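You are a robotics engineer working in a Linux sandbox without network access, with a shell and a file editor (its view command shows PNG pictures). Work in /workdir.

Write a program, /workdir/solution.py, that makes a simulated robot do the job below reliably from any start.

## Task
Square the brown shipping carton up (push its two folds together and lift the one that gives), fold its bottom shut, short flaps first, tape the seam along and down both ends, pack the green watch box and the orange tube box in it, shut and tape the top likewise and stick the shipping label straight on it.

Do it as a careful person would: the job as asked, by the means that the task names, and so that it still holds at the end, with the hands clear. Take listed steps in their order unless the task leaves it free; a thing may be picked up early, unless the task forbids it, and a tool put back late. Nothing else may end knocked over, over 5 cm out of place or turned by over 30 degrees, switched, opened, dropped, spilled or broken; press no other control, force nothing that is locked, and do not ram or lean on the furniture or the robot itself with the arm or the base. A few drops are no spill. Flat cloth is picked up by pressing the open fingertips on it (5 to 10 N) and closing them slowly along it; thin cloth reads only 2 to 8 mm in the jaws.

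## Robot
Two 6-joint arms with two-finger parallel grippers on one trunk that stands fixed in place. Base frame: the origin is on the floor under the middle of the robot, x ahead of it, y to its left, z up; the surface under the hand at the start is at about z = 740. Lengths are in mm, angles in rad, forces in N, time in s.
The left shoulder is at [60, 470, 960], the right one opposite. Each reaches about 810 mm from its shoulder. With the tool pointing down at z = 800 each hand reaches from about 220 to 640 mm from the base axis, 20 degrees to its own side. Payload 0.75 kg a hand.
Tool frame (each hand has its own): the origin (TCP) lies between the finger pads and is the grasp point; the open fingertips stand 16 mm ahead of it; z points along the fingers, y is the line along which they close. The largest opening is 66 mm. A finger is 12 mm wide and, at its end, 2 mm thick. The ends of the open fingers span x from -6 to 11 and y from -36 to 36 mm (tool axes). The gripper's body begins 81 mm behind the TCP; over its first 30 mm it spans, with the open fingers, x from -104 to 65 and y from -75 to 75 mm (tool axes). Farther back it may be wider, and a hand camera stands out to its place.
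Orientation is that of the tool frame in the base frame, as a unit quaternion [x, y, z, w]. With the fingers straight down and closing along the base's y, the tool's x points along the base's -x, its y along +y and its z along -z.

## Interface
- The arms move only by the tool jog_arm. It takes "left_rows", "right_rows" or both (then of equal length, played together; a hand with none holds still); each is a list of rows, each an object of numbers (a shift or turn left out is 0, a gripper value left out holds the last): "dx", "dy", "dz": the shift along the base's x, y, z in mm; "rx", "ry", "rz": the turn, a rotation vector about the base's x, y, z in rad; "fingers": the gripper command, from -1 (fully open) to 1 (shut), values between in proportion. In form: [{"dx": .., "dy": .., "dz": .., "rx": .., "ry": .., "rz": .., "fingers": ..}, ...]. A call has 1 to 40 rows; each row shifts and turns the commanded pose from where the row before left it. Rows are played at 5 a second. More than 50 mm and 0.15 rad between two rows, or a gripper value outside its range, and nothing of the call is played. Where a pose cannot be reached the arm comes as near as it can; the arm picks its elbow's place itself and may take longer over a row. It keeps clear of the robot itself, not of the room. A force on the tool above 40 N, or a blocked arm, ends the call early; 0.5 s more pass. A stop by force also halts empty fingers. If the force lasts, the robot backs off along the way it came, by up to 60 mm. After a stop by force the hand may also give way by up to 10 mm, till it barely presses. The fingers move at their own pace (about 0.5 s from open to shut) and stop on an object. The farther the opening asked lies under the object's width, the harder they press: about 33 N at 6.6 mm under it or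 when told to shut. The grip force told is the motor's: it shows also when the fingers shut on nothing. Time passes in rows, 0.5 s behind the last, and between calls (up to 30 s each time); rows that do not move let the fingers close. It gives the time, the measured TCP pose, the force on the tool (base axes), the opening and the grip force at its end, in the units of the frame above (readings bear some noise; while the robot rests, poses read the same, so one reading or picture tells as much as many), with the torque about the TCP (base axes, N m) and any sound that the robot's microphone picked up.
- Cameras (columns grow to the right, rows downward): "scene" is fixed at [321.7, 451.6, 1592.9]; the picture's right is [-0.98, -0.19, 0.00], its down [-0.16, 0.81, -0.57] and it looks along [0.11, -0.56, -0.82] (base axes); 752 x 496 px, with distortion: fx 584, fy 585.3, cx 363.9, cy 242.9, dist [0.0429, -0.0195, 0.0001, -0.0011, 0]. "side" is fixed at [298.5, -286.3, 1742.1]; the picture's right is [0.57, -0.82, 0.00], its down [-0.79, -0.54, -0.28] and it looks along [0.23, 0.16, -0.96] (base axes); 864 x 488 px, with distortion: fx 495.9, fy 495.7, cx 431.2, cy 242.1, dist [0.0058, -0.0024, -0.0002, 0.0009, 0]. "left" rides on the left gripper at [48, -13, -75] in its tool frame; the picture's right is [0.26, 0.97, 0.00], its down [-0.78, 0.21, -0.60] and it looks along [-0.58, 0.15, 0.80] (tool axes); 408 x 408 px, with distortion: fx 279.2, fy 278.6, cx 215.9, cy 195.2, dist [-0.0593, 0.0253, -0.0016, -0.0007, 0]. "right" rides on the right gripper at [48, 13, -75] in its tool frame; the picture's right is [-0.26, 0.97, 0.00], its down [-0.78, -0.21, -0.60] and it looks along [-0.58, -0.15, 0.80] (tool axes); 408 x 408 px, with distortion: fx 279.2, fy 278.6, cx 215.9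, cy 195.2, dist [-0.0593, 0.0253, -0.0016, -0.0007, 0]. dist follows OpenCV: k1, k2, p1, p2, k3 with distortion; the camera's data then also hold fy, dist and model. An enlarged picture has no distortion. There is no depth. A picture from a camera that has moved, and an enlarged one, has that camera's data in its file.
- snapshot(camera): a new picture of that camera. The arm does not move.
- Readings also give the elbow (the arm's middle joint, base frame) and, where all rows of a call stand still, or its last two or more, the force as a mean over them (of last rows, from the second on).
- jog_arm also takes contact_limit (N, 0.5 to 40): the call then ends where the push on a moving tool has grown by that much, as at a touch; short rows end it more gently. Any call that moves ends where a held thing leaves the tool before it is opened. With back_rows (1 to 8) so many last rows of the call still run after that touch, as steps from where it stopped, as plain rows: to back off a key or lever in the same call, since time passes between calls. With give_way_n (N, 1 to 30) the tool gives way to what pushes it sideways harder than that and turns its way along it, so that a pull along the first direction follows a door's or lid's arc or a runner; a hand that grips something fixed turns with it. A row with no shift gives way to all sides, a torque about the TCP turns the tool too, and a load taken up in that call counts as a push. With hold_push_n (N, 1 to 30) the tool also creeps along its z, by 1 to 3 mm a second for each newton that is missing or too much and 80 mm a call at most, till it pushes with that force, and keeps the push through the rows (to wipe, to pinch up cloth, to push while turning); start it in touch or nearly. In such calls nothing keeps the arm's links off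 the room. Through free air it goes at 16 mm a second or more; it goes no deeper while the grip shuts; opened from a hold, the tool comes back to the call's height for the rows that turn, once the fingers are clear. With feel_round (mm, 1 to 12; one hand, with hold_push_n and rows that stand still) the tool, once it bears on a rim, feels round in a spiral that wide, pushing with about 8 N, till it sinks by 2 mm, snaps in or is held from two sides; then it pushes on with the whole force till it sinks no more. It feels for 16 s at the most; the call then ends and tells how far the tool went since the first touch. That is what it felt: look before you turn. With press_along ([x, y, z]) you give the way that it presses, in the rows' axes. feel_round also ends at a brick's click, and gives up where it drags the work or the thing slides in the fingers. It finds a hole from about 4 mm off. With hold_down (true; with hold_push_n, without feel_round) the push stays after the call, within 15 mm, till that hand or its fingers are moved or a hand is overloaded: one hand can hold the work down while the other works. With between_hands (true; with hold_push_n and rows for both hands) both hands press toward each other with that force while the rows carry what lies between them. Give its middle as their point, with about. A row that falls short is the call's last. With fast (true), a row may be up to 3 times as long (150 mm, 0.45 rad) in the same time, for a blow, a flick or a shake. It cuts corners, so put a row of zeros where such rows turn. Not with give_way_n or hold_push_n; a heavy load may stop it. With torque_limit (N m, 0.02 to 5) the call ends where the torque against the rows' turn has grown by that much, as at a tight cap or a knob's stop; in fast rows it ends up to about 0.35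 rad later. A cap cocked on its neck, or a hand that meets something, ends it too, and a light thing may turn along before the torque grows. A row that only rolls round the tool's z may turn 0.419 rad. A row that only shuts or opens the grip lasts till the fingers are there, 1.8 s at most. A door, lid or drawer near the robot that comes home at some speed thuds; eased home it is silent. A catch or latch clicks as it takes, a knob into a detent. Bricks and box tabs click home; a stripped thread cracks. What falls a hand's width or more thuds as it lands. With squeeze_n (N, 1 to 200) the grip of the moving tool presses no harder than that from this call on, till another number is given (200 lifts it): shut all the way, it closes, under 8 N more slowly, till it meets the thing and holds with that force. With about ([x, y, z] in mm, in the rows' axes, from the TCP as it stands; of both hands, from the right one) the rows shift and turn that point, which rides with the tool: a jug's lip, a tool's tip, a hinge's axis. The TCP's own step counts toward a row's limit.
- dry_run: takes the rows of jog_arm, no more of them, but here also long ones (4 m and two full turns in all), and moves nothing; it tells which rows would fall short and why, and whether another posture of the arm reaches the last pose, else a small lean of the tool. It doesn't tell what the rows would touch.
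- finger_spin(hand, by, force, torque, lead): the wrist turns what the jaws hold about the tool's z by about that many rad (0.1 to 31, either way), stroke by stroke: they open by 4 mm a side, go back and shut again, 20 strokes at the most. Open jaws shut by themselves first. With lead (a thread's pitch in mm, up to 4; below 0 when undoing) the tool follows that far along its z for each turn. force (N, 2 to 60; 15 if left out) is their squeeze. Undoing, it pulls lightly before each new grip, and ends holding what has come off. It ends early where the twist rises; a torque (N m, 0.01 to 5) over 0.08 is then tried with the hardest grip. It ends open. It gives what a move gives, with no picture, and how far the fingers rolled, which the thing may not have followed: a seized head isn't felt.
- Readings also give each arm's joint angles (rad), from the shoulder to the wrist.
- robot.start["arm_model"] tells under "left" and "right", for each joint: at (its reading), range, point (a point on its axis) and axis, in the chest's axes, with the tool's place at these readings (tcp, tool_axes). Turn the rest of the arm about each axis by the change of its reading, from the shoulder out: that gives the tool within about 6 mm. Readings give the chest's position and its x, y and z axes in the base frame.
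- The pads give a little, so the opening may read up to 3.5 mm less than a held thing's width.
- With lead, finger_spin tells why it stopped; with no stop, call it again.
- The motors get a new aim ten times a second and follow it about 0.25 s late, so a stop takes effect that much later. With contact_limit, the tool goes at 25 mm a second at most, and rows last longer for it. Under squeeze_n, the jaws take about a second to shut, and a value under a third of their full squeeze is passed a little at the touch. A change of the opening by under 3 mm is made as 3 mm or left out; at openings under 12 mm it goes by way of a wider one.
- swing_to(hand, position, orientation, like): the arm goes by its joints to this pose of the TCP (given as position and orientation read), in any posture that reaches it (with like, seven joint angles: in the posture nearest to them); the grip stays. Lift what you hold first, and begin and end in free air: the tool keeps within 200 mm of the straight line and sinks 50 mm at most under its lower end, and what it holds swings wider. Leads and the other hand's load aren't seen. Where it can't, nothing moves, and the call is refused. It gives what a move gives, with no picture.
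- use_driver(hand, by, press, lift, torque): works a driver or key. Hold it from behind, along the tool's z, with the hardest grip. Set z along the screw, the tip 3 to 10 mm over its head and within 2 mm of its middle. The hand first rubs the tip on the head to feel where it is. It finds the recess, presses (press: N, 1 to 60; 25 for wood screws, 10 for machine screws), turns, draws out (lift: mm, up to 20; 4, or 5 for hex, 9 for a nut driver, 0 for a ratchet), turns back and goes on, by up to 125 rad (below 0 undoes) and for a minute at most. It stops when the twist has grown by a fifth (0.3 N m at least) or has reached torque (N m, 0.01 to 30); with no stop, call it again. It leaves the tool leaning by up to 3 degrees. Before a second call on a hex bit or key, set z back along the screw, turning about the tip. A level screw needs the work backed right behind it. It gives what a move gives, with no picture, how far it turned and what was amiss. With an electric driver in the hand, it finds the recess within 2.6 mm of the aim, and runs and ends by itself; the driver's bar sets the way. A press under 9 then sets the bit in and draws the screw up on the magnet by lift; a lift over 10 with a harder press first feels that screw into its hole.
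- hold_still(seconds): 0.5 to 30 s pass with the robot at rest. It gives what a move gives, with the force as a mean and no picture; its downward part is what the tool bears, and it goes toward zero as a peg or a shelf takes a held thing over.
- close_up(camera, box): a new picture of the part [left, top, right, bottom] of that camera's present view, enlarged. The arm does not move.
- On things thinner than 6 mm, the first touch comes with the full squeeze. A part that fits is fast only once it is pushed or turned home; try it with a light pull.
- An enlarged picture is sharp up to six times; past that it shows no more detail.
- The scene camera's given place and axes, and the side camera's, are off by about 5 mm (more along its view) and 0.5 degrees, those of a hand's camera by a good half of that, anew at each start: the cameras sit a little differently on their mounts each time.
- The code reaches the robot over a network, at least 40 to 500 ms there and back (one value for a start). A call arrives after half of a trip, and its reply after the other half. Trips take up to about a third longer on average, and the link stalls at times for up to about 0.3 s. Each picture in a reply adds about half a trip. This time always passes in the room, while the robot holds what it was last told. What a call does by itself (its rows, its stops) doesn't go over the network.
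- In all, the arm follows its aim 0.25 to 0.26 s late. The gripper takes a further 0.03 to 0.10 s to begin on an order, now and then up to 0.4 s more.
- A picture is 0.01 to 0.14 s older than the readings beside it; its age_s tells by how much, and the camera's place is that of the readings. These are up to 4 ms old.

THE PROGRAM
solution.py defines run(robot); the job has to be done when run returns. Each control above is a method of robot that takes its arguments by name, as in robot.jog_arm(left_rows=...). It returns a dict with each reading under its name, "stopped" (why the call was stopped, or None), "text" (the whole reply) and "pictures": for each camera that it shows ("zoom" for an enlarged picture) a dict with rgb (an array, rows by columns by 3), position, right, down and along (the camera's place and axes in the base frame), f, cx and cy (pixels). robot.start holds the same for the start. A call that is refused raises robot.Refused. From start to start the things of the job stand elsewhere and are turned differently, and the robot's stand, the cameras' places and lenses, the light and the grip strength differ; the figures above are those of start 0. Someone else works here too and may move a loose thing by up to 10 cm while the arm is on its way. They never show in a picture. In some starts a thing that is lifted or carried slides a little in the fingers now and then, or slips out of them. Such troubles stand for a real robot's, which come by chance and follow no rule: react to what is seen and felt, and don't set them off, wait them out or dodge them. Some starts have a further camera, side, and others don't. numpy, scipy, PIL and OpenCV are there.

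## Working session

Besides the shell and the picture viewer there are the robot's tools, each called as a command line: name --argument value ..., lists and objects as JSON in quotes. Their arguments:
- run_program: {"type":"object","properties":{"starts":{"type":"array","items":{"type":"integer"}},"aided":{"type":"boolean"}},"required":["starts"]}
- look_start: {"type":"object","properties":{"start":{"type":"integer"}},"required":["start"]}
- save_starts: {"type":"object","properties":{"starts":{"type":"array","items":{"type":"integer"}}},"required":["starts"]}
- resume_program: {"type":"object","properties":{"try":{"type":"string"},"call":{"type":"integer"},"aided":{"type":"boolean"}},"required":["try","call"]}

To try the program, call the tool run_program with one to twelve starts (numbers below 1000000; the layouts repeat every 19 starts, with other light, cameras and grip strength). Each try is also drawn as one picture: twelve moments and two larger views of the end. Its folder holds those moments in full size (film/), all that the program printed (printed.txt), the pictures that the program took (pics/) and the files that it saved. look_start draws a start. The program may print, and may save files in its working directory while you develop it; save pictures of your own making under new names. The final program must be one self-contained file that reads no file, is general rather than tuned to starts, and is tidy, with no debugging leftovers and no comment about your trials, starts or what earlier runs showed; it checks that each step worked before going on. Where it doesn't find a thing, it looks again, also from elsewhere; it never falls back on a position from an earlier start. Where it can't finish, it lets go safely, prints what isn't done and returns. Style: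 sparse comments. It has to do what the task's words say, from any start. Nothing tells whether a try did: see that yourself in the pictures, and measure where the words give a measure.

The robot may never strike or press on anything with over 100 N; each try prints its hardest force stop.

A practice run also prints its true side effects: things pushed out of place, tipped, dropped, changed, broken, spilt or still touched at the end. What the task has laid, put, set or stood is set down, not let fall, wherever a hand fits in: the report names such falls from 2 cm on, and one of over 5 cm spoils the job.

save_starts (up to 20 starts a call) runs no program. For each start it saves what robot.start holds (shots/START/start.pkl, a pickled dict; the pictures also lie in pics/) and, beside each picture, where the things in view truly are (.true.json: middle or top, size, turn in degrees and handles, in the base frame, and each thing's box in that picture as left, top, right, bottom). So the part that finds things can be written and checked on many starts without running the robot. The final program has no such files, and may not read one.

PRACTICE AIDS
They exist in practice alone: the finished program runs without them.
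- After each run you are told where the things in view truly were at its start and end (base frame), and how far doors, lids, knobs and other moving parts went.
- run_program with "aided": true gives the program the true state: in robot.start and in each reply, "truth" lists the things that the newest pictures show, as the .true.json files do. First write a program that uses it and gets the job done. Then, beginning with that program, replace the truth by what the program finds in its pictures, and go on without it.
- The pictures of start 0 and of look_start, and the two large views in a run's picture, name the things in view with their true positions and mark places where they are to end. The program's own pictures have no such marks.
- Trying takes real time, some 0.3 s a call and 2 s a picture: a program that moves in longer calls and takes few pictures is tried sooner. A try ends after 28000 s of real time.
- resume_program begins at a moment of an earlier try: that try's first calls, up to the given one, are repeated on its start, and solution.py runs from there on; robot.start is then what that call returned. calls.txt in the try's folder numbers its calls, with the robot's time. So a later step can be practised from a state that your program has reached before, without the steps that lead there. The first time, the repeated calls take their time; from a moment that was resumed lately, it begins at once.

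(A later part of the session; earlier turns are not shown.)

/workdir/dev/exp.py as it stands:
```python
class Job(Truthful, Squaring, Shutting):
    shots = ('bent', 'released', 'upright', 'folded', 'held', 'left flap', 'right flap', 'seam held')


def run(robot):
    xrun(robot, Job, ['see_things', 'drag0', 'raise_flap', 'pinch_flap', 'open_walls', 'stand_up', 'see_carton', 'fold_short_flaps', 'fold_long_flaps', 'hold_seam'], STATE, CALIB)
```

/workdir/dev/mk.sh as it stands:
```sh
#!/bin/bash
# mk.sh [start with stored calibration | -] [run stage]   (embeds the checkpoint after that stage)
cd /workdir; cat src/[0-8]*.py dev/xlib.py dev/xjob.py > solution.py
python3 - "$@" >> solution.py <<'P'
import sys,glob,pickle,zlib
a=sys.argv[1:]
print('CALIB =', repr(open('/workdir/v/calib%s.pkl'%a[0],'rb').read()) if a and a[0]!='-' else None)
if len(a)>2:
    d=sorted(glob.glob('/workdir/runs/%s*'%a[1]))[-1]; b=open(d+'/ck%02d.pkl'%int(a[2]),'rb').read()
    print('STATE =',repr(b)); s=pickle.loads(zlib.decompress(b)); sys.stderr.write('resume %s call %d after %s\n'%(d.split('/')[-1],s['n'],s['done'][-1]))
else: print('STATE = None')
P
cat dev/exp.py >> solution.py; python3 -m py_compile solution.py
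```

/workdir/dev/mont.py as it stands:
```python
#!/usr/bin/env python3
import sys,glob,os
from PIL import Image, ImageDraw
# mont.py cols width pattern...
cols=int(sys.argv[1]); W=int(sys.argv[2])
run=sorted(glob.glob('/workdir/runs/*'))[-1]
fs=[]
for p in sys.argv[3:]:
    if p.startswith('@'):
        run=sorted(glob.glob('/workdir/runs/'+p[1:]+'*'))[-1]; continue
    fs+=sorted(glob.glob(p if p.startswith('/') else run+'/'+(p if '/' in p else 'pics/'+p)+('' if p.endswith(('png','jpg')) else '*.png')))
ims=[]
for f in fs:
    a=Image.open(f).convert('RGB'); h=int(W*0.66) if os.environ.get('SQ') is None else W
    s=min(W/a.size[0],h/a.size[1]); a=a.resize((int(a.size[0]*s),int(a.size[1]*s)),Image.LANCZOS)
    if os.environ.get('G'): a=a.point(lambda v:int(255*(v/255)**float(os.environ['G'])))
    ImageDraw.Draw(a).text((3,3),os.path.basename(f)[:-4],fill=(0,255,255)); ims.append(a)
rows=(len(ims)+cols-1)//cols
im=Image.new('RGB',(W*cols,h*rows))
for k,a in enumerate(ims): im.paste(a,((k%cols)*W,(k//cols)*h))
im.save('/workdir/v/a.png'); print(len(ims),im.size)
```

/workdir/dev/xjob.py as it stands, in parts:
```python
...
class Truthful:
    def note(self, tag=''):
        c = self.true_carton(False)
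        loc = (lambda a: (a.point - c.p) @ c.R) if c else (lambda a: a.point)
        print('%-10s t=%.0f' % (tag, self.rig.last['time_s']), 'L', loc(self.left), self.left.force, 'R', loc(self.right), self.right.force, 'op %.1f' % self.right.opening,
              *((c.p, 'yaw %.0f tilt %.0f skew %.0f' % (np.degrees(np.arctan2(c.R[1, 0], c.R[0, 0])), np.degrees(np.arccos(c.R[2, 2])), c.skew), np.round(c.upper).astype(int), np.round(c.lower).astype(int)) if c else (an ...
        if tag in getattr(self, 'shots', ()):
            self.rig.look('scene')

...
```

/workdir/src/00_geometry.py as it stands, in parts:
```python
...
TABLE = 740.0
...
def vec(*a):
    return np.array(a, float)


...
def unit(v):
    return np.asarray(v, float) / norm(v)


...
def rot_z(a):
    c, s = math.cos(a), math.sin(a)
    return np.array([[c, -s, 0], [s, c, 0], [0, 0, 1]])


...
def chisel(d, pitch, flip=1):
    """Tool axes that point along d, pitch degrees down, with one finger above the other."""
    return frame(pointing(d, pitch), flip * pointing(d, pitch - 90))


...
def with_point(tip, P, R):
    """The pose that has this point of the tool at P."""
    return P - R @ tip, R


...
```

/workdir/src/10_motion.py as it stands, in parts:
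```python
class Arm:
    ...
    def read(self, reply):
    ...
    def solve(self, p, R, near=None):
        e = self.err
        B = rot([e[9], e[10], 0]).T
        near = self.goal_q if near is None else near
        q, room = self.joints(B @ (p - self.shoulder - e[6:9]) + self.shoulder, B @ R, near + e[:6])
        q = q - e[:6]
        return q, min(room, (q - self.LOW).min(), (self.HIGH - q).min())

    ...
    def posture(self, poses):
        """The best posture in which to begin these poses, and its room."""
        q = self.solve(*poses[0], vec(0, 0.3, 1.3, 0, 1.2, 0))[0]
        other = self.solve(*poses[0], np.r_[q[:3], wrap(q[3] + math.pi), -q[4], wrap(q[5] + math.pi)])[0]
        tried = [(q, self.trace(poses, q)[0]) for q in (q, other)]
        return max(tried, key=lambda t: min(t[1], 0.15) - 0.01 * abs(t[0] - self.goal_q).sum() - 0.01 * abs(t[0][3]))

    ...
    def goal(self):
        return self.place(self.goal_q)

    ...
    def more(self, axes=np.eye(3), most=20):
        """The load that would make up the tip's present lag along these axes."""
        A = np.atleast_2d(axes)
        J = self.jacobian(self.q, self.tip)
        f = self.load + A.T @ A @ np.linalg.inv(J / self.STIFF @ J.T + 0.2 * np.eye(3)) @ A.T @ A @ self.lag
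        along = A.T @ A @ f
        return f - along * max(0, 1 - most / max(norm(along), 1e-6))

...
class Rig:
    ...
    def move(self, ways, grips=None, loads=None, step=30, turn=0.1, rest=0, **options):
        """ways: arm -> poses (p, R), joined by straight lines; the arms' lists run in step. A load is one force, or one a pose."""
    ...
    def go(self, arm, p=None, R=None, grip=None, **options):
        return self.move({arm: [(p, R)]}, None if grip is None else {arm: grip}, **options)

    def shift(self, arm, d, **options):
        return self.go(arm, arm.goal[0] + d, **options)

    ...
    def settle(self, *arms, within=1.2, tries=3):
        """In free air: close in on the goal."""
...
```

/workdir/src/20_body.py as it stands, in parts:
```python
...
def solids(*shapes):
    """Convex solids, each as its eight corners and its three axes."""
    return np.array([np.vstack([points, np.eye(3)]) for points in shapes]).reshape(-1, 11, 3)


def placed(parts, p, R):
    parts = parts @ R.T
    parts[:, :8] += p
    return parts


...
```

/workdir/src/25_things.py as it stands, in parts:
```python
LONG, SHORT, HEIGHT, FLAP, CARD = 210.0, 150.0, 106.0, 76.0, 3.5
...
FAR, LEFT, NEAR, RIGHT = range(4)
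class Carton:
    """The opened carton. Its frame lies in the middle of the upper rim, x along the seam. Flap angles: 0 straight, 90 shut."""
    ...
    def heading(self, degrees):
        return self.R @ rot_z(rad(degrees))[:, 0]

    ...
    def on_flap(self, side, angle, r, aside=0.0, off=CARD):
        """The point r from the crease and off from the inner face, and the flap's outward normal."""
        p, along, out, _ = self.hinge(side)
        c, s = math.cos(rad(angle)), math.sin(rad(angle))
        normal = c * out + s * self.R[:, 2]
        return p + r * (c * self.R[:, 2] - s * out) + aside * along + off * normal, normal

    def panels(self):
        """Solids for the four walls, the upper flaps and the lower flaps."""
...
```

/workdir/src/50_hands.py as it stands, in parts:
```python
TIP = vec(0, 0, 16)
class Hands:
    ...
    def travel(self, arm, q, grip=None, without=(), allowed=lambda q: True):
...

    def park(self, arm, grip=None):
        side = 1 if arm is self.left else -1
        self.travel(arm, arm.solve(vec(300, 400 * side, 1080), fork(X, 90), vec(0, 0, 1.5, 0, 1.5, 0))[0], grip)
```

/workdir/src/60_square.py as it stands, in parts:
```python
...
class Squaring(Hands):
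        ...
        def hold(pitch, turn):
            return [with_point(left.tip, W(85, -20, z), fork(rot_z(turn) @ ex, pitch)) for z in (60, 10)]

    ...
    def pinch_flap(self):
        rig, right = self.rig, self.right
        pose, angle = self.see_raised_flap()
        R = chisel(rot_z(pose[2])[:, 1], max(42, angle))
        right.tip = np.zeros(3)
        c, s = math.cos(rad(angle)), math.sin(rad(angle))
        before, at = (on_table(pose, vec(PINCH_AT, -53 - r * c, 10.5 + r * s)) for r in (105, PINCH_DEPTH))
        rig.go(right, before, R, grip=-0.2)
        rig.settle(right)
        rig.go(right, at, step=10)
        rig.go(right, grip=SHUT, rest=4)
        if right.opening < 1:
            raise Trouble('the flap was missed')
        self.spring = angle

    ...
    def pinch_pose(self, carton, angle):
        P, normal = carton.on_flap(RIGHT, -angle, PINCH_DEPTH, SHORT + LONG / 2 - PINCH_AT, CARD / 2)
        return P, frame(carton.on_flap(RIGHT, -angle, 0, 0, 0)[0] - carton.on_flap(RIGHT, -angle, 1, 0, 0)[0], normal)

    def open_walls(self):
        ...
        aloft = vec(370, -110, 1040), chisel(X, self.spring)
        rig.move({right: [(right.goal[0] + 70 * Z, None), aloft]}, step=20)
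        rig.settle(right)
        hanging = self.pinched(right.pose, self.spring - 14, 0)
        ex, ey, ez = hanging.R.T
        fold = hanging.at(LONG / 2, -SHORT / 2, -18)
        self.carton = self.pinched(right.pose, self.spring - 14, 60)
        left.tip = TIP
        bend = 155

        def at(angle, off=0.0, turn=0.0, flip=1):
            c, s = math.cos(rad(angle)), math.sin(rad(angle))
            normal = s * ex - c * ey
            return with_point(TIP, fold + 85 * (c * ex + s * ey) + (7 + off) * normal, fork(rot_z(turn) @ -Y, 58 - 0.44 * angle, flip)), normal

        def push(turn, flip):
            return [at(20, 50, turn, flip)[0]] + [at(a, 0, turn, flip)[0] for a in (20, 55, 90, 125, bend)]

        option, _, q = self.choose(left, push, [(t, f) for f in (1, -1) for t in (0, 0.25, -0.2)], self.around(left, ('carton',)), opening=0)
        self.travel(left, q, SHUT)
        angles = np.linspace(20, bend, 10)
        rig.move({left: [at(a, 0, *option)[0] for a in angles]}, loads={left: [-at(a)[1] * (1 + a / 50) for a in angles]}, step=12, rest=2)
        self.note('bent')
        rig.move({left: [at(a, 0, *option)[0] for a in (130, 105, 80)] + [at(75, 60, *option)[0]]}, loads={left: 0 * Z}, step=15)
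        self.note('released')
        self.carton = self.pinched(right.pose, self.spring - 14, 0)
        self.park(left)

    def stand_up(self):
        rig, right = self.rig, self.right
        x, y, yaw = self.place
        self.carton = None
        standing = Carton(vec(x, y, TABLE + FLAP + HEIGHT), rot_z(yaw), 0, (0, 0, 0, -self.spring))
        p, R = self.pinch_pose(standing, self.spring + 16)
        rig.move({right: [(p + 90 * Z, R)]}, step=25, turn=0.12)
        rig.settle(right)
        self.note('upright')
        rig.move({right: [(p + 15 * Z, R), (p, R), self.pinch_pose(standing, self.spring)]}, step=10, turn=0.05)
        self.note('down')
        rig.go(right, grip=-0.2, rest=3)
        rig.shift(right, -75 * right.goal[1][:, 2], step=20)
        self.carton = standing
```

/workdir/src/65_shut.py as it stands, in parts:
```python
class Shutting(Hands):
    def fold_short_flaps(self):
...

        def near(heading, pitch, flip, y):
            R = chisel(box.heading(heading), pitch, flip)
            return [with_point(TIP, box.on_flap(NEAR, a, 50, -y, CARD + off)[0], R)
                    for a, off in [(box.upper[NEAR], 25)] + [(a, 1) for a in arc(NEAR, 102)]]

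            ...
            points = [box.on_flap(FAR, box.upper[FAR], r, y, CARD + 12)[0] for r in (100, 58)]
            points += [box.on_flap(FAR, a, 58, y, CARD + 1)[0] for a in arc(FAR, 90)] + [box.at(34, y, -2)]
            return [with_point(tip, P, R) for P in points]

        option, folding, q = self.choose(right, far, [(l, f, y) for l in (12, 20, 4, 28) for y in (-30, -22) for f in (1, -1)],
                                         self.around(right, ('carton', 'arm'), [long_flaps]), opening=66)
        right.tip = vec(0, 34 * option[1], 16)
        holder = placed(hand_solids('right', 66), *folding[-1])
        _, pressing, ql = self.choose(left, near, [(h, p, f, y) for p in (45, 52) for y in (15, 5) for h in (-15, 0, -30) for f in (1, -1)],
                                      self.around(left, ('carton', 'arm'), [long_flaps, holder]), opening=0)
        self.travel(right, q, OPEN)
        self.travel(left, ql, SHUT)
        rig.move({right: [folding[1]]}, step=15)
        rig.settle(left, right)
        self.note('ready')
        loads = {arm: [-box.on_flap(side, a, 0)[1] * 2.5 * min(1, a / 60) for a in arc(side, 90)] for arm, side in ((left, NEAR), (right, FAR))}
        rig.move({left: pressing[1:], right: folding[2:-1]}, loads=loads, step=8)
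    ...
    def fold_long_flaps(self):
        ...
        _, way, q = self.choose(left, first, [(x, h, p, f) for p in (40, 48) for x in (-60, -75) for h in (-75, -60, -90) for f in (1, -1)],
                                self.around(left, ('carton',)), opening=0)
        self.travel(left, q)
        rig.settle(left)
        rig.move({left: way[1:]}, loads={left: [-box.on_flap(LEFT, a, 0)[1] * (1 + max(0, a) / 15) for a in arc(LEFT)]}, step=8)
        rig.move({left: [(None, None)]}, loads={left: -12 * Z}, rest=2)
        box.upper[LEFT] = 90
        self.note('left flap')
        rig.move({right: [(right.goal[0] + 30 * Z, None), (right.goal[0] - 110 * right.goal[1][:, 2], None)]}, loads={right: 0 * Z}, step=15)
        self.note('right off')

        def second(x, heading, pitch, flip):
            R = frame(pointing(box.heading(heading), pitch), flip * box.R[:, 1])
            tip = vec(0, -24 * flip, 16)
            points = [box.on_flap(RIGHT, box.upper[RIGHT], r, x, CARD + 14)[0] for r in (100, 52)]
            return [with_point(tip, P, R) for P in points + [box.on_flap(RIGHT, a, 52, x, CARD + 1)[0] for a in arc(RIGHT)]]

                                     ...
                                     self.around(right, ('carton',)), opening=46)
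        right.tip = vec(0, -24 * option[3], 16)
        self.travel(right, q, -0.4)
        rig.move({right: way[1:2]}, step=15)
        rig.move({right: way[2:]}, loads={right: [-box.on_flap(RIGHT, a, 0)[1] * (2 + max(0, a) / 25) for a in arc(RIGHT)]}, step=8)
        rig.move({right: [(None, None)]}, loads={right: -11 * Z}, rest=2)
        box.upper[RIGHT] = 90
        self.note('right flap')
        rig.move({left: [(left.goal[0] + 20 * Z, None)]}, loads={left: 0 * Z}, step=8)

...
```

```bash
cd /workdir && python3 - <<'P'
import re
s=open('src/60_square.py').read()
old=s[s.index("        x, y, yaw = self.place\n"):s.index("        rig.settle(right)\n        self.note('upright')")]
new='''        x, y, yaw = self.place
        self.hold(right, self.carton.panels())
        self.carton = None
        standing = Carton(vec(x, y, TABLE + FLAP + HEIGHT), rot_z(yaw), 0, (0, 0, 0, -self.spring))
        p, R = self.pinch_pose(standing, self.spring + 16)
        self.travel(right, right.posture([(p + 70 * Z, R), self.pinch_pose(standing, self.spring)])[0])
'''
s=s.replace(old,new).replace("        rig.go(right, grip=-0.2, rest=3)\n        rig.shift(right, -75","        rig.go(right, grip=-0.2, rest=3)\n        right.held = solids()\n        rig.shift(right, -75")
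open('src/60_square.py','w').write(s)
s=open('src/50_hands.py').read()
s=s.replace("    def park(self","    def hold(self, arm, parts):\n        p, R = arm.pose\n        arm.held = placed(parts, -R.T @ p, R.T)\n\n    def park(self")
open('src/50_hands.py','w').write(s)
P
dev/mk.sh 0 && time python3 dev/sim.py 0 2>&1 | tail -50
```

```text
== 0 see_things t=0 calls 0
== 1 drag0 t=0 calls 2
== 2 raise_flap t=9 calls 8
  choose left hold room 14.1 (46, 0.4) [ 0.9  1.   0.9  0.4  0.5 -0.5]
  choose right lever room 20.0 (48,) [ 1.   0.2  2.5  1.6 -0.6  0.7]
== 3 pinch_flap t=38 calls 24
== 4 open_walls t=43 calls 28
  choose left push room 20.0 (0, 1) [ 0.7  0.4  1.3  0.6  1.1 -1.1]
bent       t=54 L [-34.    4.8 -18. ] [-0.4  0.5 -0.9] R [-15.  -59.   33.8] [-0.1 -0.1  0.3] op 2.2 [388.5 -95.  974.6] yaw 90 tilt 76 skew 60 [  0   0   0 -30] [0 0 0 0]
released   t=58 L [126.8  27.3 -18. ] [-0.4  0.5 -0.9] R [-15.  -59.   33.8] [-0.1 -0.1  0.3] op 2.2 [388.5 -95.  974.6] yaw 90 tilt 76 skew 60 [  0   0   0 -30] [0 0 0 0]
== 5 stand_up t=63 calls 35
upright    t=71 L [ 300.  400. 1064.] [-0.4  0.5 -0.9] R [ 455.  -195.5 1010.5] [-0.1 -0.1  0.3] op 2.2 lw=2
down       t=74 L [ 300.  400. 1064.] [-0.4  0.5 -0.9] R [ 455.  -189.   949.6] [-0.1 -0.1  0.3] op 2.2 lw=2
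== 6 see_carton t=77 calls 40
seen       t=77 L [-105.  485.  142.] [-0.4  0.5 -0.9] R [  50.  -156.1   81.5] [-0.1 -0.1  0.3] op 39.6 [405. -85. 922.] yaw 0 tilt 0 skew 0 [  0   0   0 -44] [0 0 0 0]
== 7 fold_short_flaps t=77 calls 42
  choose right far room 20.0 (12, 1, -30) [0.6 0.7 0.6 0.1 1.7 2.2]
  choose left near room 3.9 (-15, 45, 1, 15) [ 1.4  0.6  1.2 -0.8  1.2 -0.2]
ready      t=94 L [-133.5   15.    46. ] [-0.4  0.5 -0.9] R [120.5 -30.   54. ] [-0.1 -0.1  0.3] op 66.0 [405. -85. 922.] yaw 0 tilt 0 skew 0 [  0   0   0 -44] [0 0 0 0]
folded     t=98 L [-55.2  15.  -10. ] [-0.4  0.5 -0.9] R [ 47.  -30.    0.5] [-0.1 -0.1  0.3] op 66.0 [405. -85. 922.] yaw 0 tilt 0 skew 0 [  0   0   0 -44] [0 0 0 0]
slid       t=99 L [-55.2  15.  -10. ] [-0.4  0.5 -0.9] R [ 34. -30.  -2.] [-0.1 -0.1  0.3] op 66.0 [405. -85. 922.] yaw 0 tilt 0 skew 0 [ 90   0  90 -44] [0 0 0 0]
held       t=101 L [-89.3  24.2  50.4] [-0.4  0.5 -0.9] R [ 34. -30.  -2.] [-0.1 -0.1  0.3] op 66.0 [405. -85. 922.] yaw 0 tilt 0 skew 0 [ 90   0  90 -44] [0 0 0 0]
== 8 fold_long_flaps t=101 calls 51
  choose left first room 19.9 (-60, -90, 40, 1) [ 0.8  0.3  1.7 -2.1 -0.7  0.1]
left flap  t=113 L [-60.   25.    4.5] [-0.4  0.5 -0.9] R [ 34. -30.  -2.] [-0.1 -0.1  0.3] op 66.0 [405. -85. 922.] yaw 0 tilt 0 skew 0 [ 90  90  90 -44] [0 0 0 0]
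right off  t=115 L [-60.   25.    4.5] [-0.4  0.5 -0.9] R [ 34.  -52.9 105.6] [-0.1 -0.1  0.3] op 66.0 [405. -85. 922.] yaw 0 tilt 0 skew 0 [ 90  90  90 -44] [0 0 0 0]
  choose right second room 20.0 (50, 0, 90, 1) [ 0.6  0.4  1.2 -0.   1.5  0.5]
right flap t=127 L [-60.   25.    4.5] [-0.4  0.5 -0.9] R [ 50.  -23.    4.5] [-0.1 -0.1  0.3] op 46.2 [405. -85. 922.] yaw 0 tilt 0 skew 0 [90 90 90 90] [0 0 0 0]
== 9 hold_seam t=128 calls 62
  choose left palm room 19.9 (-90, 1) [ 0.9  0.5  1.4 -2.1 -0.5  0.2]
TROUBLE the right hand cannot reach [ 455.  -84. 1022.]
trouble    t=133 L [-72.  -16.    5.5] [-0.4  0.5 -0.9] R [ 50.  -23.    4.5] [-0.1 -0.1  0.3] op 46.2 [405. -85. 922.] yaw 0 tilt 0 skew 0 [90 90 90 90] [0 0 0 0]
Traceback (most recent call last):
  File "/workdir/dev/sim.py", line 35, in <module>
    try: G['run'](Robot())
         ~~~~~~~~^^^^^^^^^
  File "solution.py", line 1277, in run
    xrun(robot, Job, ['see_things', 'drag0', 'raise_flap', 'pinch_flap', 'open_walls', 'stand_up', 'see_carton', 'fold_short_flaps', 'fold_long_flaps', 'hold_seam'], STATE, CALIB)
    ~~~~^^^^^^^^^^^^^^^^^^^^^^^^^^^^^^^^^^^^^^^^^^^^^^^^^^^^^^^^^^^^^^^^^^^^^^^^^^^^^^^^^^^^^^^^^^^^^^^^^^^^^^^^^^^^^^^^^^^^^^^^^^^^^^^^^^^^^^^^^^^^^^^^^^^^^^^^^^^^^^^^^^^^^^^^^^^
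  File "solution.py", line 1259, in xrun
    eval('job.' + name + ('' if name.endswith(')') else '()'))
    ~~~~^^^^^^^^^^^^^^^^^^^^^^^^^^^^^^^^^^^^^^^^^^^^^^^^^^^^^^
  File "<string>", line 1, in <module>
  File "solution.py", line 1009, in hold_seam
    rig.move({right: [(right.goal[0] + 20 * Z, None), (right.goal[0] + 80 * Z, None)]}, loads={right: 0 * Z}, step=12)
    ~~~~~~~~^^^^^^^^^^^^^^^^^^^^^^^^^^^^^^^^^^^^^^^^^^^^^^^^^^^^^^^^^^^^^^^^^^^^^^^^^^^^^^^^^^^^^^^^^^^^^^^^^^^^^^^^^^
  File "solution.py", line 336, in move
    raise Trouble('the %s hand cannot reach %s' % (arm.name, np.round(p + t * d)))
sol.Trouble: the right hand cannot reach [ 455.  -84. 1022.]
real	0m2.861s
user	0m2.531s
sys	0m0.184s
```

```bash
cd /workdir && python3 - <<'P'
s=open('src/50_hands.py').read()
s=s.replace("    def park(self","""    def leave(self, arm, *shifts, grip=None, step=15):
        \"\"\"Takes the load off and draws the hand away, nearer to its shoulder where it would be out of reach.\"\"\"
        p, R = arm.goal
        way, home = [], unit((arm.shoulder - p) * (1, 1, 0))
        for d in shifts:
            way.append(next(((p + d + k * home, R) for k in range(0, 60, 4) if arm.solve(p + d + k * home, R)[1] > 0.005), (p, R)))
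        self.rig.move({arm: way}, None if grip is None else {arm: grip}, {arm: 0 * Z}, step=step)

    def park(self""")
open('src/50_hands.py','w').write(s)
s=open('src/65_shut.py').read()
s=s.replace("rig.move({right: [(right.goal[0] + 20 * Z, None), (right.goal[0] + 80 * Z, None)]}, loads={right: 0 * Z}, step=12)","self.leave(right, 20 * Z, 60 * Z)")
s=s.replace("rig.move({right: [(right.goal[0] + 30 * Z, None), (right.goal[0] - 110 * right.goal[1][:, 2], None)]}, loads={right: 0 * Z}, step=15)","self.leave(right, 30 * Z, -110 * right.goal[1][:, 2])")
s=s.replace("rig.move({left: [(left.goal[0] + 20 * Z, None)]}, loads={left: 0 * Z}, step=8)","self.leave(left, 20 * Z)")
open('src/65_shut.py','w').write(s)
P
dev/mk.sh 0 && time python3 dev/sim.py 0 2>&1 | tail -3
```

```text
== 9 hold_seam t=128 calls 62
  choose left palm room 19.9 (-90, 1) [ 0.9  0.5  1.4 -2.1 -0.5  0.2]
seam held  t=134 L [-72.  -16.    5.5] [-0.4  0.5 -0.9] R [ 50.  -23.   64.5] [-0.1 -0.1  0.3] op 46.2 [405. -85. 922.] yaw 0 tilt 0 skew 0 [90 90 90 90] [0 0 0 0]
real	0m2.625s
user	0m2.535s
sys	0m0.120s
```

run_program --starts '[0]' --aided true

```text
start 0: the program ran to its end; ended at 94 s after 57 calls; force stops 0; side effects: none; picture: runs/031_start0/film.png
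truly, at the start (base frame, mm): brown shipping carton middle [430.0, -148.0, 742.0], turned -90.0 degrees; green watch box middle [455.0, 100.0, 770.0], turned -77.0 degrees; brown shipping carton inside top [383.0, -148.0, 818.0], turned -90.0 degrees; orange tube box middle [483.0, 223.0, 768.0], turned 162.0 degrees; shipping label middle [604.0, 140.0, 815.0], turned -90.0 degrees; brown shipping carton left bottom flap middle [343.0, -118.0, 748.0], turned to 0.0 degrees (shut 90.0, open 0.0); brown shipping carton front bottom flap middle [339.0, -148.0, 742.0], turned to 0.0 degrees (shut 90.0, open 0.0); brown shipping carton left wall middle [430.0, -118.0, 748.0], turned to 2.0 degrees (shut 90.0, open 0.0); brown shipping carton back bottom flap middle [340.0, -298.0, 751.0], turned to 0.0 degrees (shut 90.0, open 0.0); order board middle [420.0, 170.0, 744.0], turned -90.0 degrees; brown shipping carton back wall middle [431.0, -298.0, 751.0], turned to 178.0 degrees (shut 90.0, open 0.0); brown shipping carton left top flap middle [517.0, -117.0, 748.0], turned to 0.0 degrees (shut 90.0, open 0.0); brown shipping carton front top flap middle [522.0, -147.0, 742.0], turned to 0.0 degrees (shut 90.0, open 0.0); brown shipping carton back top flap middle [523.0, -297.0, 751.0], turned to 0.0 degrees (shut 90.0, open 0.0)
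truly, at the end (base frame, mm): brown shipping carton middle [425.0, -6.0, 869.0], turned -172.0 degrees; green watch box middle [455.0, 100.0, 770.0], turned -77.0 degrees; brown shipping carton inside top [435.0, -82.0, 916.0], turned -172.0 degrees; orange tube box middle [483.0, 223.0, 768.0], turned 162.0 degrees; shipping label middle [604.0, 140.0, 815.0], turned -90.0 degrees; brown shipping carton back bottom flap middle [392.0, -178.0, 952.0], turned to -37.6 degrees (shut 90.0, open 0.0); brown shipping carton back wall middle [389.0, -155.0, 869.0], turned to 111.9 degrees (shut 90.0, open 0.0); brown shipping carton left bottom flap middle [513.0, -67.0, 956.0], turned to 0.3 degrees (shut 90.0, open 0.0); brown shipping carton right bottom flap middle [301.0, -94.0, 956.0], turned to 0.0 degrees (shut 90.0, open 0.0); brown shipping carton left wall middle [513.0, -68.0, 869.0], turned to 68.1 degrees (shut 90.0, open 0.0); brown shipping carton front bottom flap middle [425.0, -6.0, 960.0], turned to 0.1 degrees (shut 90.0, open 0.0); brown shipping carton right wall middle [301.0, -94.0, 869.0], turned to 68.1 degrees (shut 90.0, open 0.0); brown shipping carton back top flap middle [389.0, -155.0, 778.0], turned to 0.2 degrees (shut 90.0, open 0.0); brown shipping carton left top flap middle [513.0, -68.0, 782.0], turned to 0.0 degrees (shut 90.0, open 0.0); brown shipping carton right top flap middle [301.0, -94.0, 782.0], turned to -0.0 degrees (shut 90.0, open 0.0); brown shipping carton front top flap middle [425.0, -6.0, 778.0], turned to 0.1 degrees (shut 90.0, open 0.0)
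truly, parts that move: brown shipping carton left bottom flap turns from 90 (shut) to 0 (open) degrees: 0 at the start, 0 to 0.3 on the way, 0.3 at the end; brown shipping carton front bottom flap turns from 90 (shut) to 0 (open) degrees: 0 at the start, 0 to 0.1 on the way, 0.1 at the end; brown shipping carton left wall turns from 90 (shut) to 0 (open) degrees: 2 at the start, 2 to 135 on the way, 68.1 at the end; brown shipping carton back bottom flap turns from 90 (shut) to 0 (open) degrees: 0 at the start, -86.3 to 0 on the way, -37.6 at the end; brown shipping carton back wall turns from 90 (shut) to 0 (open) degrees: 178 at the start, 45 to 178 on the way, 111.9 at the end; brown shipping carton left top flap turns from 90 (shut) to 0 (open) degrees: 0 at the start, 0 to 0 on the way, 0 at the end; brown shipping carton front top flap turns from 90 (shut) to 0 (open) degrees: 0 at the start, 0 to 0.1 on the way, 0.1 at the end; brown shipping carton back top flap turns from 90 (shut) to 0 (open) degrees: 0 at the start, 0 to 0.2 on the way, 0.2 at the end
```

```bash
cd /workdir && dev/lg
```

```text
== 0 see_things t=0 calls 0
== 1 drag0 t=0 calls 2
== 2 raise_flap t=13 calls 11
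  choose left hold room 14.9 (46, 0.4) [ 1.   1.   1.   0.3  0.5 -0.4]
  choose right lever room 20.0 (52,) [ 0.9  0.1  2.5  1.7 -0.5  0.6]
== 3 pinch_flap t=44 calls 30
== 4 open_walls t=52 calls 37
  choose left push room 20.0 (0, 1) [ 0.7  0.4  1.3  0.6  1.1 -1.1]
bent       t=66 L [ 412.6 -123.1  961.7] [-3.3  7.2 -2.2] R [ 373.3 -112.8 1051.7] [-0.1 -2.9  2.3] op 2.2 bbf=-41 lw=135
released   t=70 L [401.3  31.6 944. ] [ 3.6 -2.9 -2.2] R [ 366.8 -107.4 1051. ] [-0.5 -1.1 -1.9] op 2.2 bbf=-30 lw=84 rw=84
== 5 stand_up t=76 calls 47
upright    t=86 L [-40.2 511.7  -1.4] [ 1.9 -0.9  0.3] R [  13.9 -101.7   26.6] [-2.4 -0.7 -0.4] op 2.2 [421.4 -93.8 998.8] yaw 10 tilt 9 skew 26 [  0   0   0 -51] [0 0 0 0]
down       t=90 L [-64.9 519.6  59.7] [ 1.6 -0.1  0.6] R [ 13. -95.  33.] [ 0.6  0.2 -0.3] op 2.2 [428.4 -93.8 935.8] yaw 9 tilt 9 skew 26 [  0   0   0 -37] [0 0 0 0]
== 6 see_carton t=93 calls 55
seen       t=93 L [-46.5 491.3 141.4] [ 0.6 -0.1  0.4] R [  28.3 -163.3   84.5] [ 0.2  1.5 -1.7] op 39.2 [407.  -80.5 922. ] yaw 7 tilt 0 skew 22 [  0   0   0 -38] [0 0 0 0]
== 7 fold_short_flaps t=93 calls 57
  choose right far room 11.1 (12, 1, -30) [0.7 0.8 0.5 0.2 1.8 2.1]
  choose left near room -3.8 (-30, 45, 1, 15) [ 1.4  0.5  1.3 -0.8  1.  -0.3]
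TROUBLE the left hand has no room
trouble    t=93 L [-46.5 491.3 141.4] [ 0.6 -0.1  0.4] R [  26.1 -177.8   49.9] [ 0.2  1.5 -1.7] op 39.2 [407.  -80.5 922. ] yaw 7 tilt 0 skew 22 [  0   0   0 -38] [0 0 0 0]
```

```bash
cd /workdir && ls runs/031_start0/pics/*.png | head -30; ls runs/031_start0/film | head -20; G=0.7 dev/mont.py 2 750 '00[4-9]_scene' '01[0-9]_scene'
```

```text
runs/031_start0/pics/000_left.png
runs/031_start0/pics/000_right.png
runs/031_start0/pics/000_scene.png
runs/031_start0/pics/000_side.png
runs/031_start0/pics/001_scene.png
runs/031_start0/pics/002_side.png
runs/031_start0/pics/038_scene.png
runs/031_start0/pics/054_scene.png
runs/031_start0/pics/056_scene.png
runs/031_start0/pics/064_scene.png
runs/031_start0/pics/069_scene.png
runs/031_start0/pics/070_side.png
00_0s.png
01_6s.png
02_16s.png
03_23s.png
04_35s.png
05_44s.png
06_56s.png
07_67s.png
08_76s.png
09_84s.png
10_92s.png
11_94s.pngTraceback (most recent call last):
  File "/workdir/dev/mont.py", line 19, in <module>
    im=Image.new('RGB',(W*cols,h*rows))
                               ^
NameError: name 'h' is not defined
```

View /workdir/v/a.png

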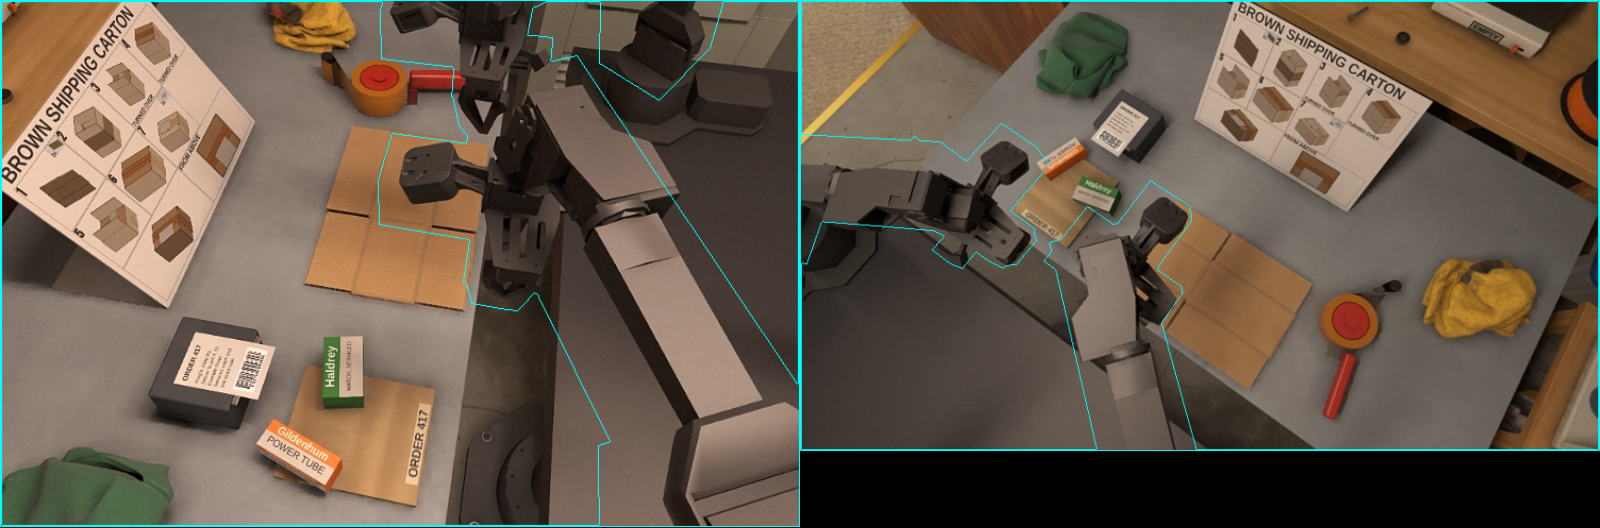

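```bash
cd /workdir && G=0.7 dev/mont.py 3 560 054_scene 056_scene 064_scene 069_scene 070_side film/11
```

```text
6 (1680, 738)
```

View /workdir/v/a.png

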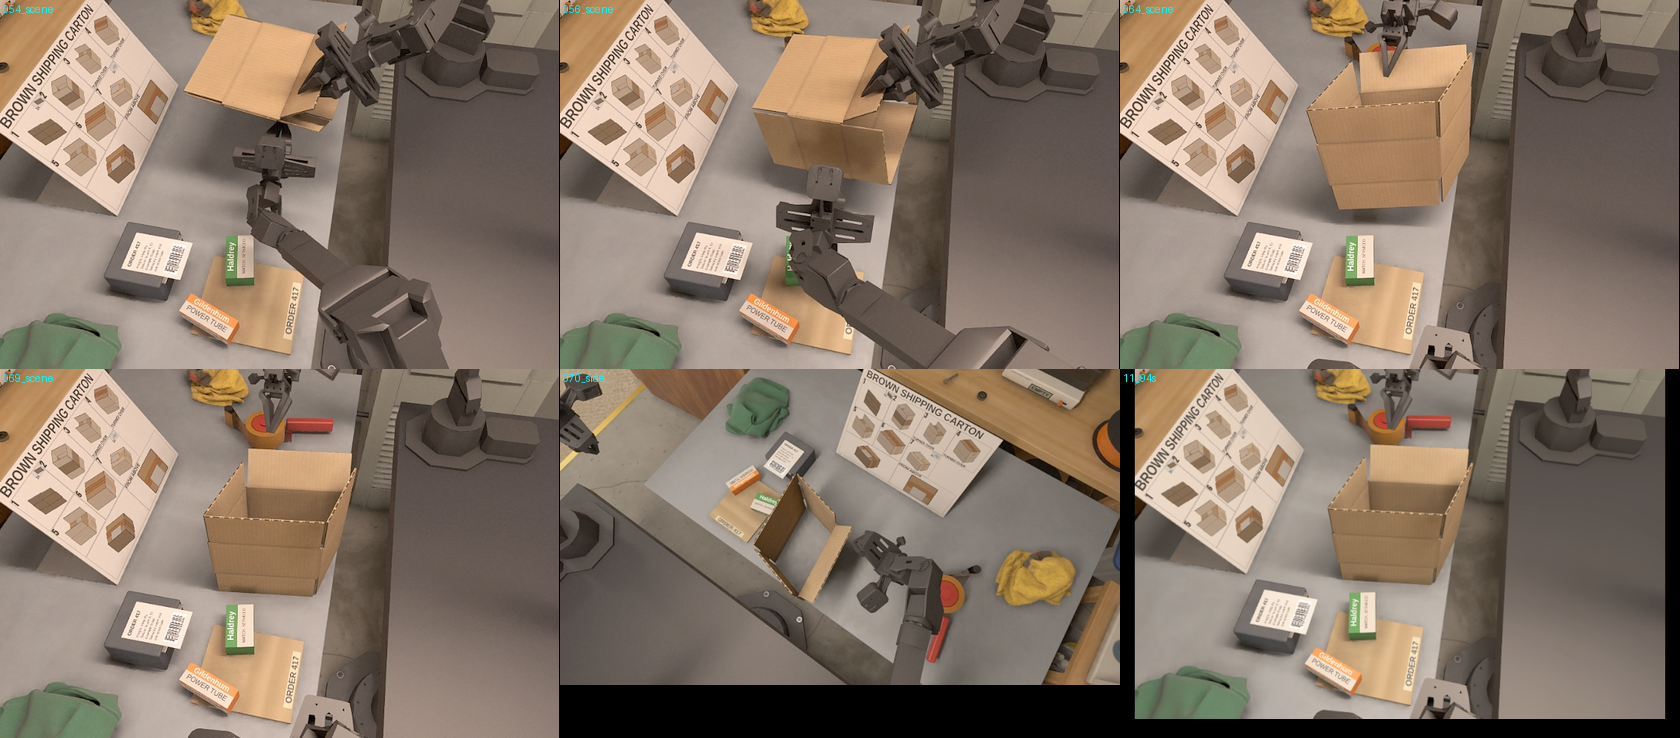

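```bash
cd /workdir && python3 - <<'P'
s=open('src/60_square.py').read()
s=s.replace("bend = 155","bend = 174")
s=s.replace("for a in (20, 55, 90, 125, bend)]","for a in (20, 55, 90, 130, bend)]")
s=s.replace("""loads={left: [-at(a)[1] * (1 + a / 50) for a in angles]}, step=12, rest=2)
""","""loads={left: [-at(a)[1] * (1 + a / 30) for a in angles]}, step=12)
        self.note('pushed')
        for _ in range(2):
            rig.move({left: [(None, None)]}, loads={left: left.more(most=13)}, rest=2)
""")
s=s.replace("for a in (130, 105, 80)] + [at(75, 60, *option)[0]]","for a in (150, 125, 100)] + [at(90, 60, *option)[0]]")
open('src/60_square.py','w').write(s)
s=open('src/65_shut.py').read()
s=s.replace("""        def near(heading, pitch, flip, y):
            R = chisel(box.heading(heading), pitch, flip)
            return [with_point(TIP, box.on_flap(NEAR, a, 50, -y, CARD + off)[0], R)""","""        def near(style, heading, pitch, flip, y):
            R = style(box.heading(heading), pitch, flip)
            return [with_point(TIP, box.on_flap(NEAR, a, 45, -y, CARD + off)[0], R)""")
s=s.replace("[(h, p, f, y) for p in (45, 52) for y in (15, 5) for h in (-15, 0, -30) for f in (1, -1)]","[(s, h, p, f, y) for s, p in ((fork, 34), (chisel, 45)) for y in (10, 25) for h in (-10, -25) for f in (-1, 1)]")
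open('src/65_shut.py','w').write(s)
P
dev/mk.sh 0 && time python3 dev/sim.py 0 2>&1 | grep -E "choose|TROUBLE" ; dev/mk.sh 0 031 3
```

```text
  choose left hold room 14.1 (46, 0.4) [ 0.9  1.   0.9  0.4  0.5 -0.5]
  choose right lever room 20.0 (48,) [ 1.   0.2  2.5  1.6 -0.6  0.7]
  choose left push room 20.0 (0, 1) [ 0.7  0.4  1.3  0.6  1.1 -1.1]
  choose right far room 20.0 (12, 1, -30) [0.6 0.7 0.6 0.1 1.7 2.2]
  choose left near room 9.2 (<function fork at 0x7f26f071e480>, -10, 34, -1, 10) [ 1.5  0.6  1.2 -1.   1.3 -1.5]
  choose left first room 19.9 (-60, -90, 40, 1) [ 0.8  0.3  1.7 -2.1 -0.7  0.1]
  choose right second room 20.0 (50, 0, 90, 1) [ 0.6  0.4  1.2 -0.   1.5  0.5]
  choose left palm room 19.9 (-90, 1) [ 0.9  0.5  1.4 -2.1 -0.5  0.2]
real	0m2.156s
user	0m2.176s
sys	0m0.090s
resume 031_start0 call 37 after pinch_flap
```

```bash
cd /workdir && sed -n 30,45p runs/031_start0/calls.txt | cut -c1-200
```

```text
30 44.3 s jog_arm
31 44.5 s snapshot
32 45.6 s jog_arm
33 46.5 s jog_arm
34 47.4 s jog_arm
35 48.3 s jog_arm
36 50.4 s jog_arm
37 52.3 s jog_arm
38 56.1 s jog_arm
39 57.0 s jog_arm
40 57.9 s jog_arm
41 58.8 s jog_arm
42 60.7 s jog_arm
43 66.4 s jog_arm
44 66.6 s snapshot
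45 70.2 s jog_arm
```

resume_program --try "031_start0" --call 37 --aided true

```text
start 0: the program ran to its end; ended at 97 s after 21 calls; force stops 0; side effects: none; picture: runs/032_start0/film.png
truly, at the start (base frame, mm): brown shipping carton middle [430.0, -148.0, 742.0], turned -90.0 degrees; green watch box middle [455.0, 100.0, 770.0], turned -77.0 degrees; brown shipping carton inside top [383.0, -148.0, 818.0], turned -90.0 degrees; orange tube box middle [483.0, 223.0, 768.0], turned 162.0 degrees; shipping label middle [604.0, 140.0, 815.0], turned -90.0 degrees; brown shipping carton left bottom flap middle [343.0, -118.0, 748.0], turned to 0.0 degrees (shut 90.0, open 0.0); brown shipping carton front bottom flap middle [339.0, -148.0, 742.0], turned to 0.0 degrees (shut 90.0, open 0.0); brown shipping carton left wall middle [430.0, -118.0, 748.0], turned to 2.0 degrees (shut 90.0, open 0.0); brown shipping carton back bottom flap middle [340.0, -298.0, 751.0], turned to 0.0 degrees (shut 90.0, open 0.0); order board middle [420.0, 170.0, 744.0], turned -90.0 degrees; brown shipping carton back wall middle [431.0, -298.0, 751.0], turned to 178.0 degrees (shut 90.0, open 0.0); brown shipping carton left top flap middle [517.0, -117.0, 748.0], turned to 0.0 degrees (shut 90.0, open 0.0); brown shipping carton front top flap middle [522.0, -147.0, 742.0], turned to 0.0 degrees (shut 90.0, open 0.0); brown shipping carton back top flap middle [523.0, -297.0, 751.0], turned to 0.0 degrees (shut 90.0, open 0.0)
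truly, at the end (base frame, mm): brown shipping carton middle [339.0, -33.0, 869.0], turned -153.0 degrees; green watch box middle [455.0, 100.0, 770.0], turned -77.0 degrees; brown shipping carton inside top [374.0, -101.0, 916.0], turned -153.0 degrees; orange tube box middle [483.0, 223.0, 768.0], turned 162.0 degrees; shipping label middle [604.0, 140.0, 815.0], turned -90.0 degrees; brown shipping carton back bottom flap middle [391.0, -203.0, 951.0], turned to -39.8 degrees (shut 90.0, open 0.0); brown shipping carton back wall middle [380.0, -181.0, 869.0], turned to 101.9 degrees (shut 90.0, open 0.0); brown shipping carton left bottom flap middle [455.0, -59.0, 956.0], turned to 0.3 degrees (shut 90.0, open 0.0); brown shipping carton right bottom flap middle [264.0, -155.0, 956.0], turned to 0.0 degrees (shut 90.0, open 0.0); brown shipping carton left wall middle [455.0, -59.0, 869.0], turned to 78.1 degrees (shut 90.0, open 0.0); brown shipping carton front bottom flap middle [339.0, -33.0, 960.0], turned to 0.1 degrees (shut 90.0, open 0.0); brown shipping carton back top flap middle [380.0, -181.0, 778.0], turned to 0.4 degrees (shut 90.0, open 0.0); brown shipping carton right wall middle [264.0, -156.0, 869.0], turned to 78.1 degrees (shut 90.0, open 0.0); brown shipping carton left top flap middle [455.0, -59.0, 782.0], turned to -0.0 degrees (shut 90.0, open 0.0); brown shipping carton right top flap middle [264.0, -155.0, 782.0], turned to 0.0 degrees (shut 90.0, open 0.0); brown shipping carton front top flap middle [339.0, -33.0, 778.0], turned to 0.0 degrees (shut 90.0, open 0.0)
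truly, parts that move: brown shipping carton left bottom flap turns from 90 (shut) to 0 (open) degrees: 0 at the start, 0 to 0.3 on the way, 0.3 at the end; brown shipping carton front bottom flap turns from 90 (shut) to 0 (open) degrees: 0 at the start, 0 to 0.1 on the way, 0.1 at the end; brown shipping carton left wall turns from 90 (shut) to 0 (open) degrees: 2 at the start, 2 to 135 on the way, 78.1 at the end; brown shipping carton back bottom flap turns from 90 (shut) to 0 (open) degrees: 0 at the start, -86.3 to 0 on the way, -39.8 at the end; brown shipping carton back wall turns from 90 (shut) to 0 (open) degrees: 178 at the start, 45 to 178 on the way, 101.9 at the end; brown shipping carton left top flap turns from 90 (shut) to 0 (open) degrees: 0 at the start, 0 to 0 on the way, -0 at the end; brown shipping carton front top flap turns from 90 (shut) to 0 (open) degrees: 0 at the start, 0 to 0.1 on the way, 0 at the end; brown shipping carton back top flap turns from 90 (shut) to 0 (open) degrees: 0 at the start, 0 to 0.4 on the way, 0.4 at the end
```

```bash
cd /workdir && dev/lg; ls $(ls -d runs/* | tail -1)/pics/*.png | xargs -n1 basename | tr '\n' ' '
```

```text
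== 4 open_walls t=52 calls 37
  choose left push room 20.0 (0, 1) [ 0.6  0.4  1.3  0.6  1.1 -1.1]
pushed     t=67 L [ 431.5 -125.6  979.1] [-3.1  7.8 -6.3] R [ 369.7 -108.4 1059.5] [-2.4 -3.8  7.2] op 2.6 bbf=-60 lw=135
bent       t=69 L [ 431.2 -126.5  989.2] [ 1.   9.4 -7.8] R [ 367.1 -106.8 1058.9] [-4.4 -4.5  6.3] op 2.6 bbf=-52 lw=135
released   t=73 L [396.9  12.4 920.6] [ 4.4 -3.5 -2.4] R [ 365.1 -105.1 1055.9] [-0.5 -0.6  0.1] op 2.2 bbf=-28 lw=84 rw=84
== 5 stand_up t=79 calls 48
upright    t=90 L [103.  505.9   7.5] [ 2.8 -0.8  0.7] R [  26.7 -106.4   24.7] [ 0.  -0.2 -0.7] op 2.2 [ 387.3 -106.1 1011. ] yaw 23 tilt 16 skew 12 [  0   0   0 -52] [0 0 0 0]
down       t=93 L [ 36.5 520.3  52.8] [ 1.6 -0.4  0.5] R [ 27.1 -99.8  31.2] [1.7 0.2 2.4] op 2.6 [ 397.1 -101.7  948.6] yaw 19 tilt 19 skew 12 [  0   0   0 -38] [0 0 0 0]
== 6 see_carton t=96 calls 56
seen       t=96 L [174.4 480.1 142.8] [ 1.5 -1.1  0.4] R [  24.3 -160.6   79.9] [-0.1  0.6 -2.5] op 39.6 [ 359.5 -107.   922. ] yaw 27 tilt 0 skew 12 [  0   0   0 -40] [0 0 0 0]
== 7 fold_short_flaps t=96 calls 58
  choose right far room 20.0 (12, 1, -30) [0.7 0.7 0.7 0.2 1.7 1.8]
  choose left near room -100.5 (<function fork at 0x7f900f99cfe0>, -25, 34, -1, 25) [ 1.6  1.2  0.2 -1.   1.7 -1.7]
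TROUBLE the left hand has no room
trouble    t=96 L [174.4 480.1 142.8] [ 1.5 -1.1  0.4] R [  17.5 -173.5   45.3] [-0.1  0.6 -2.5] op 39.6 [ 359.5 -107.   922. ] yaw 27 tilt 0 skew 12 [  0   0   0 -40] [0 0 0 0]
056_scene.png 058_scene.png 066_scene.png 071_scene.png 072_side.png 
```

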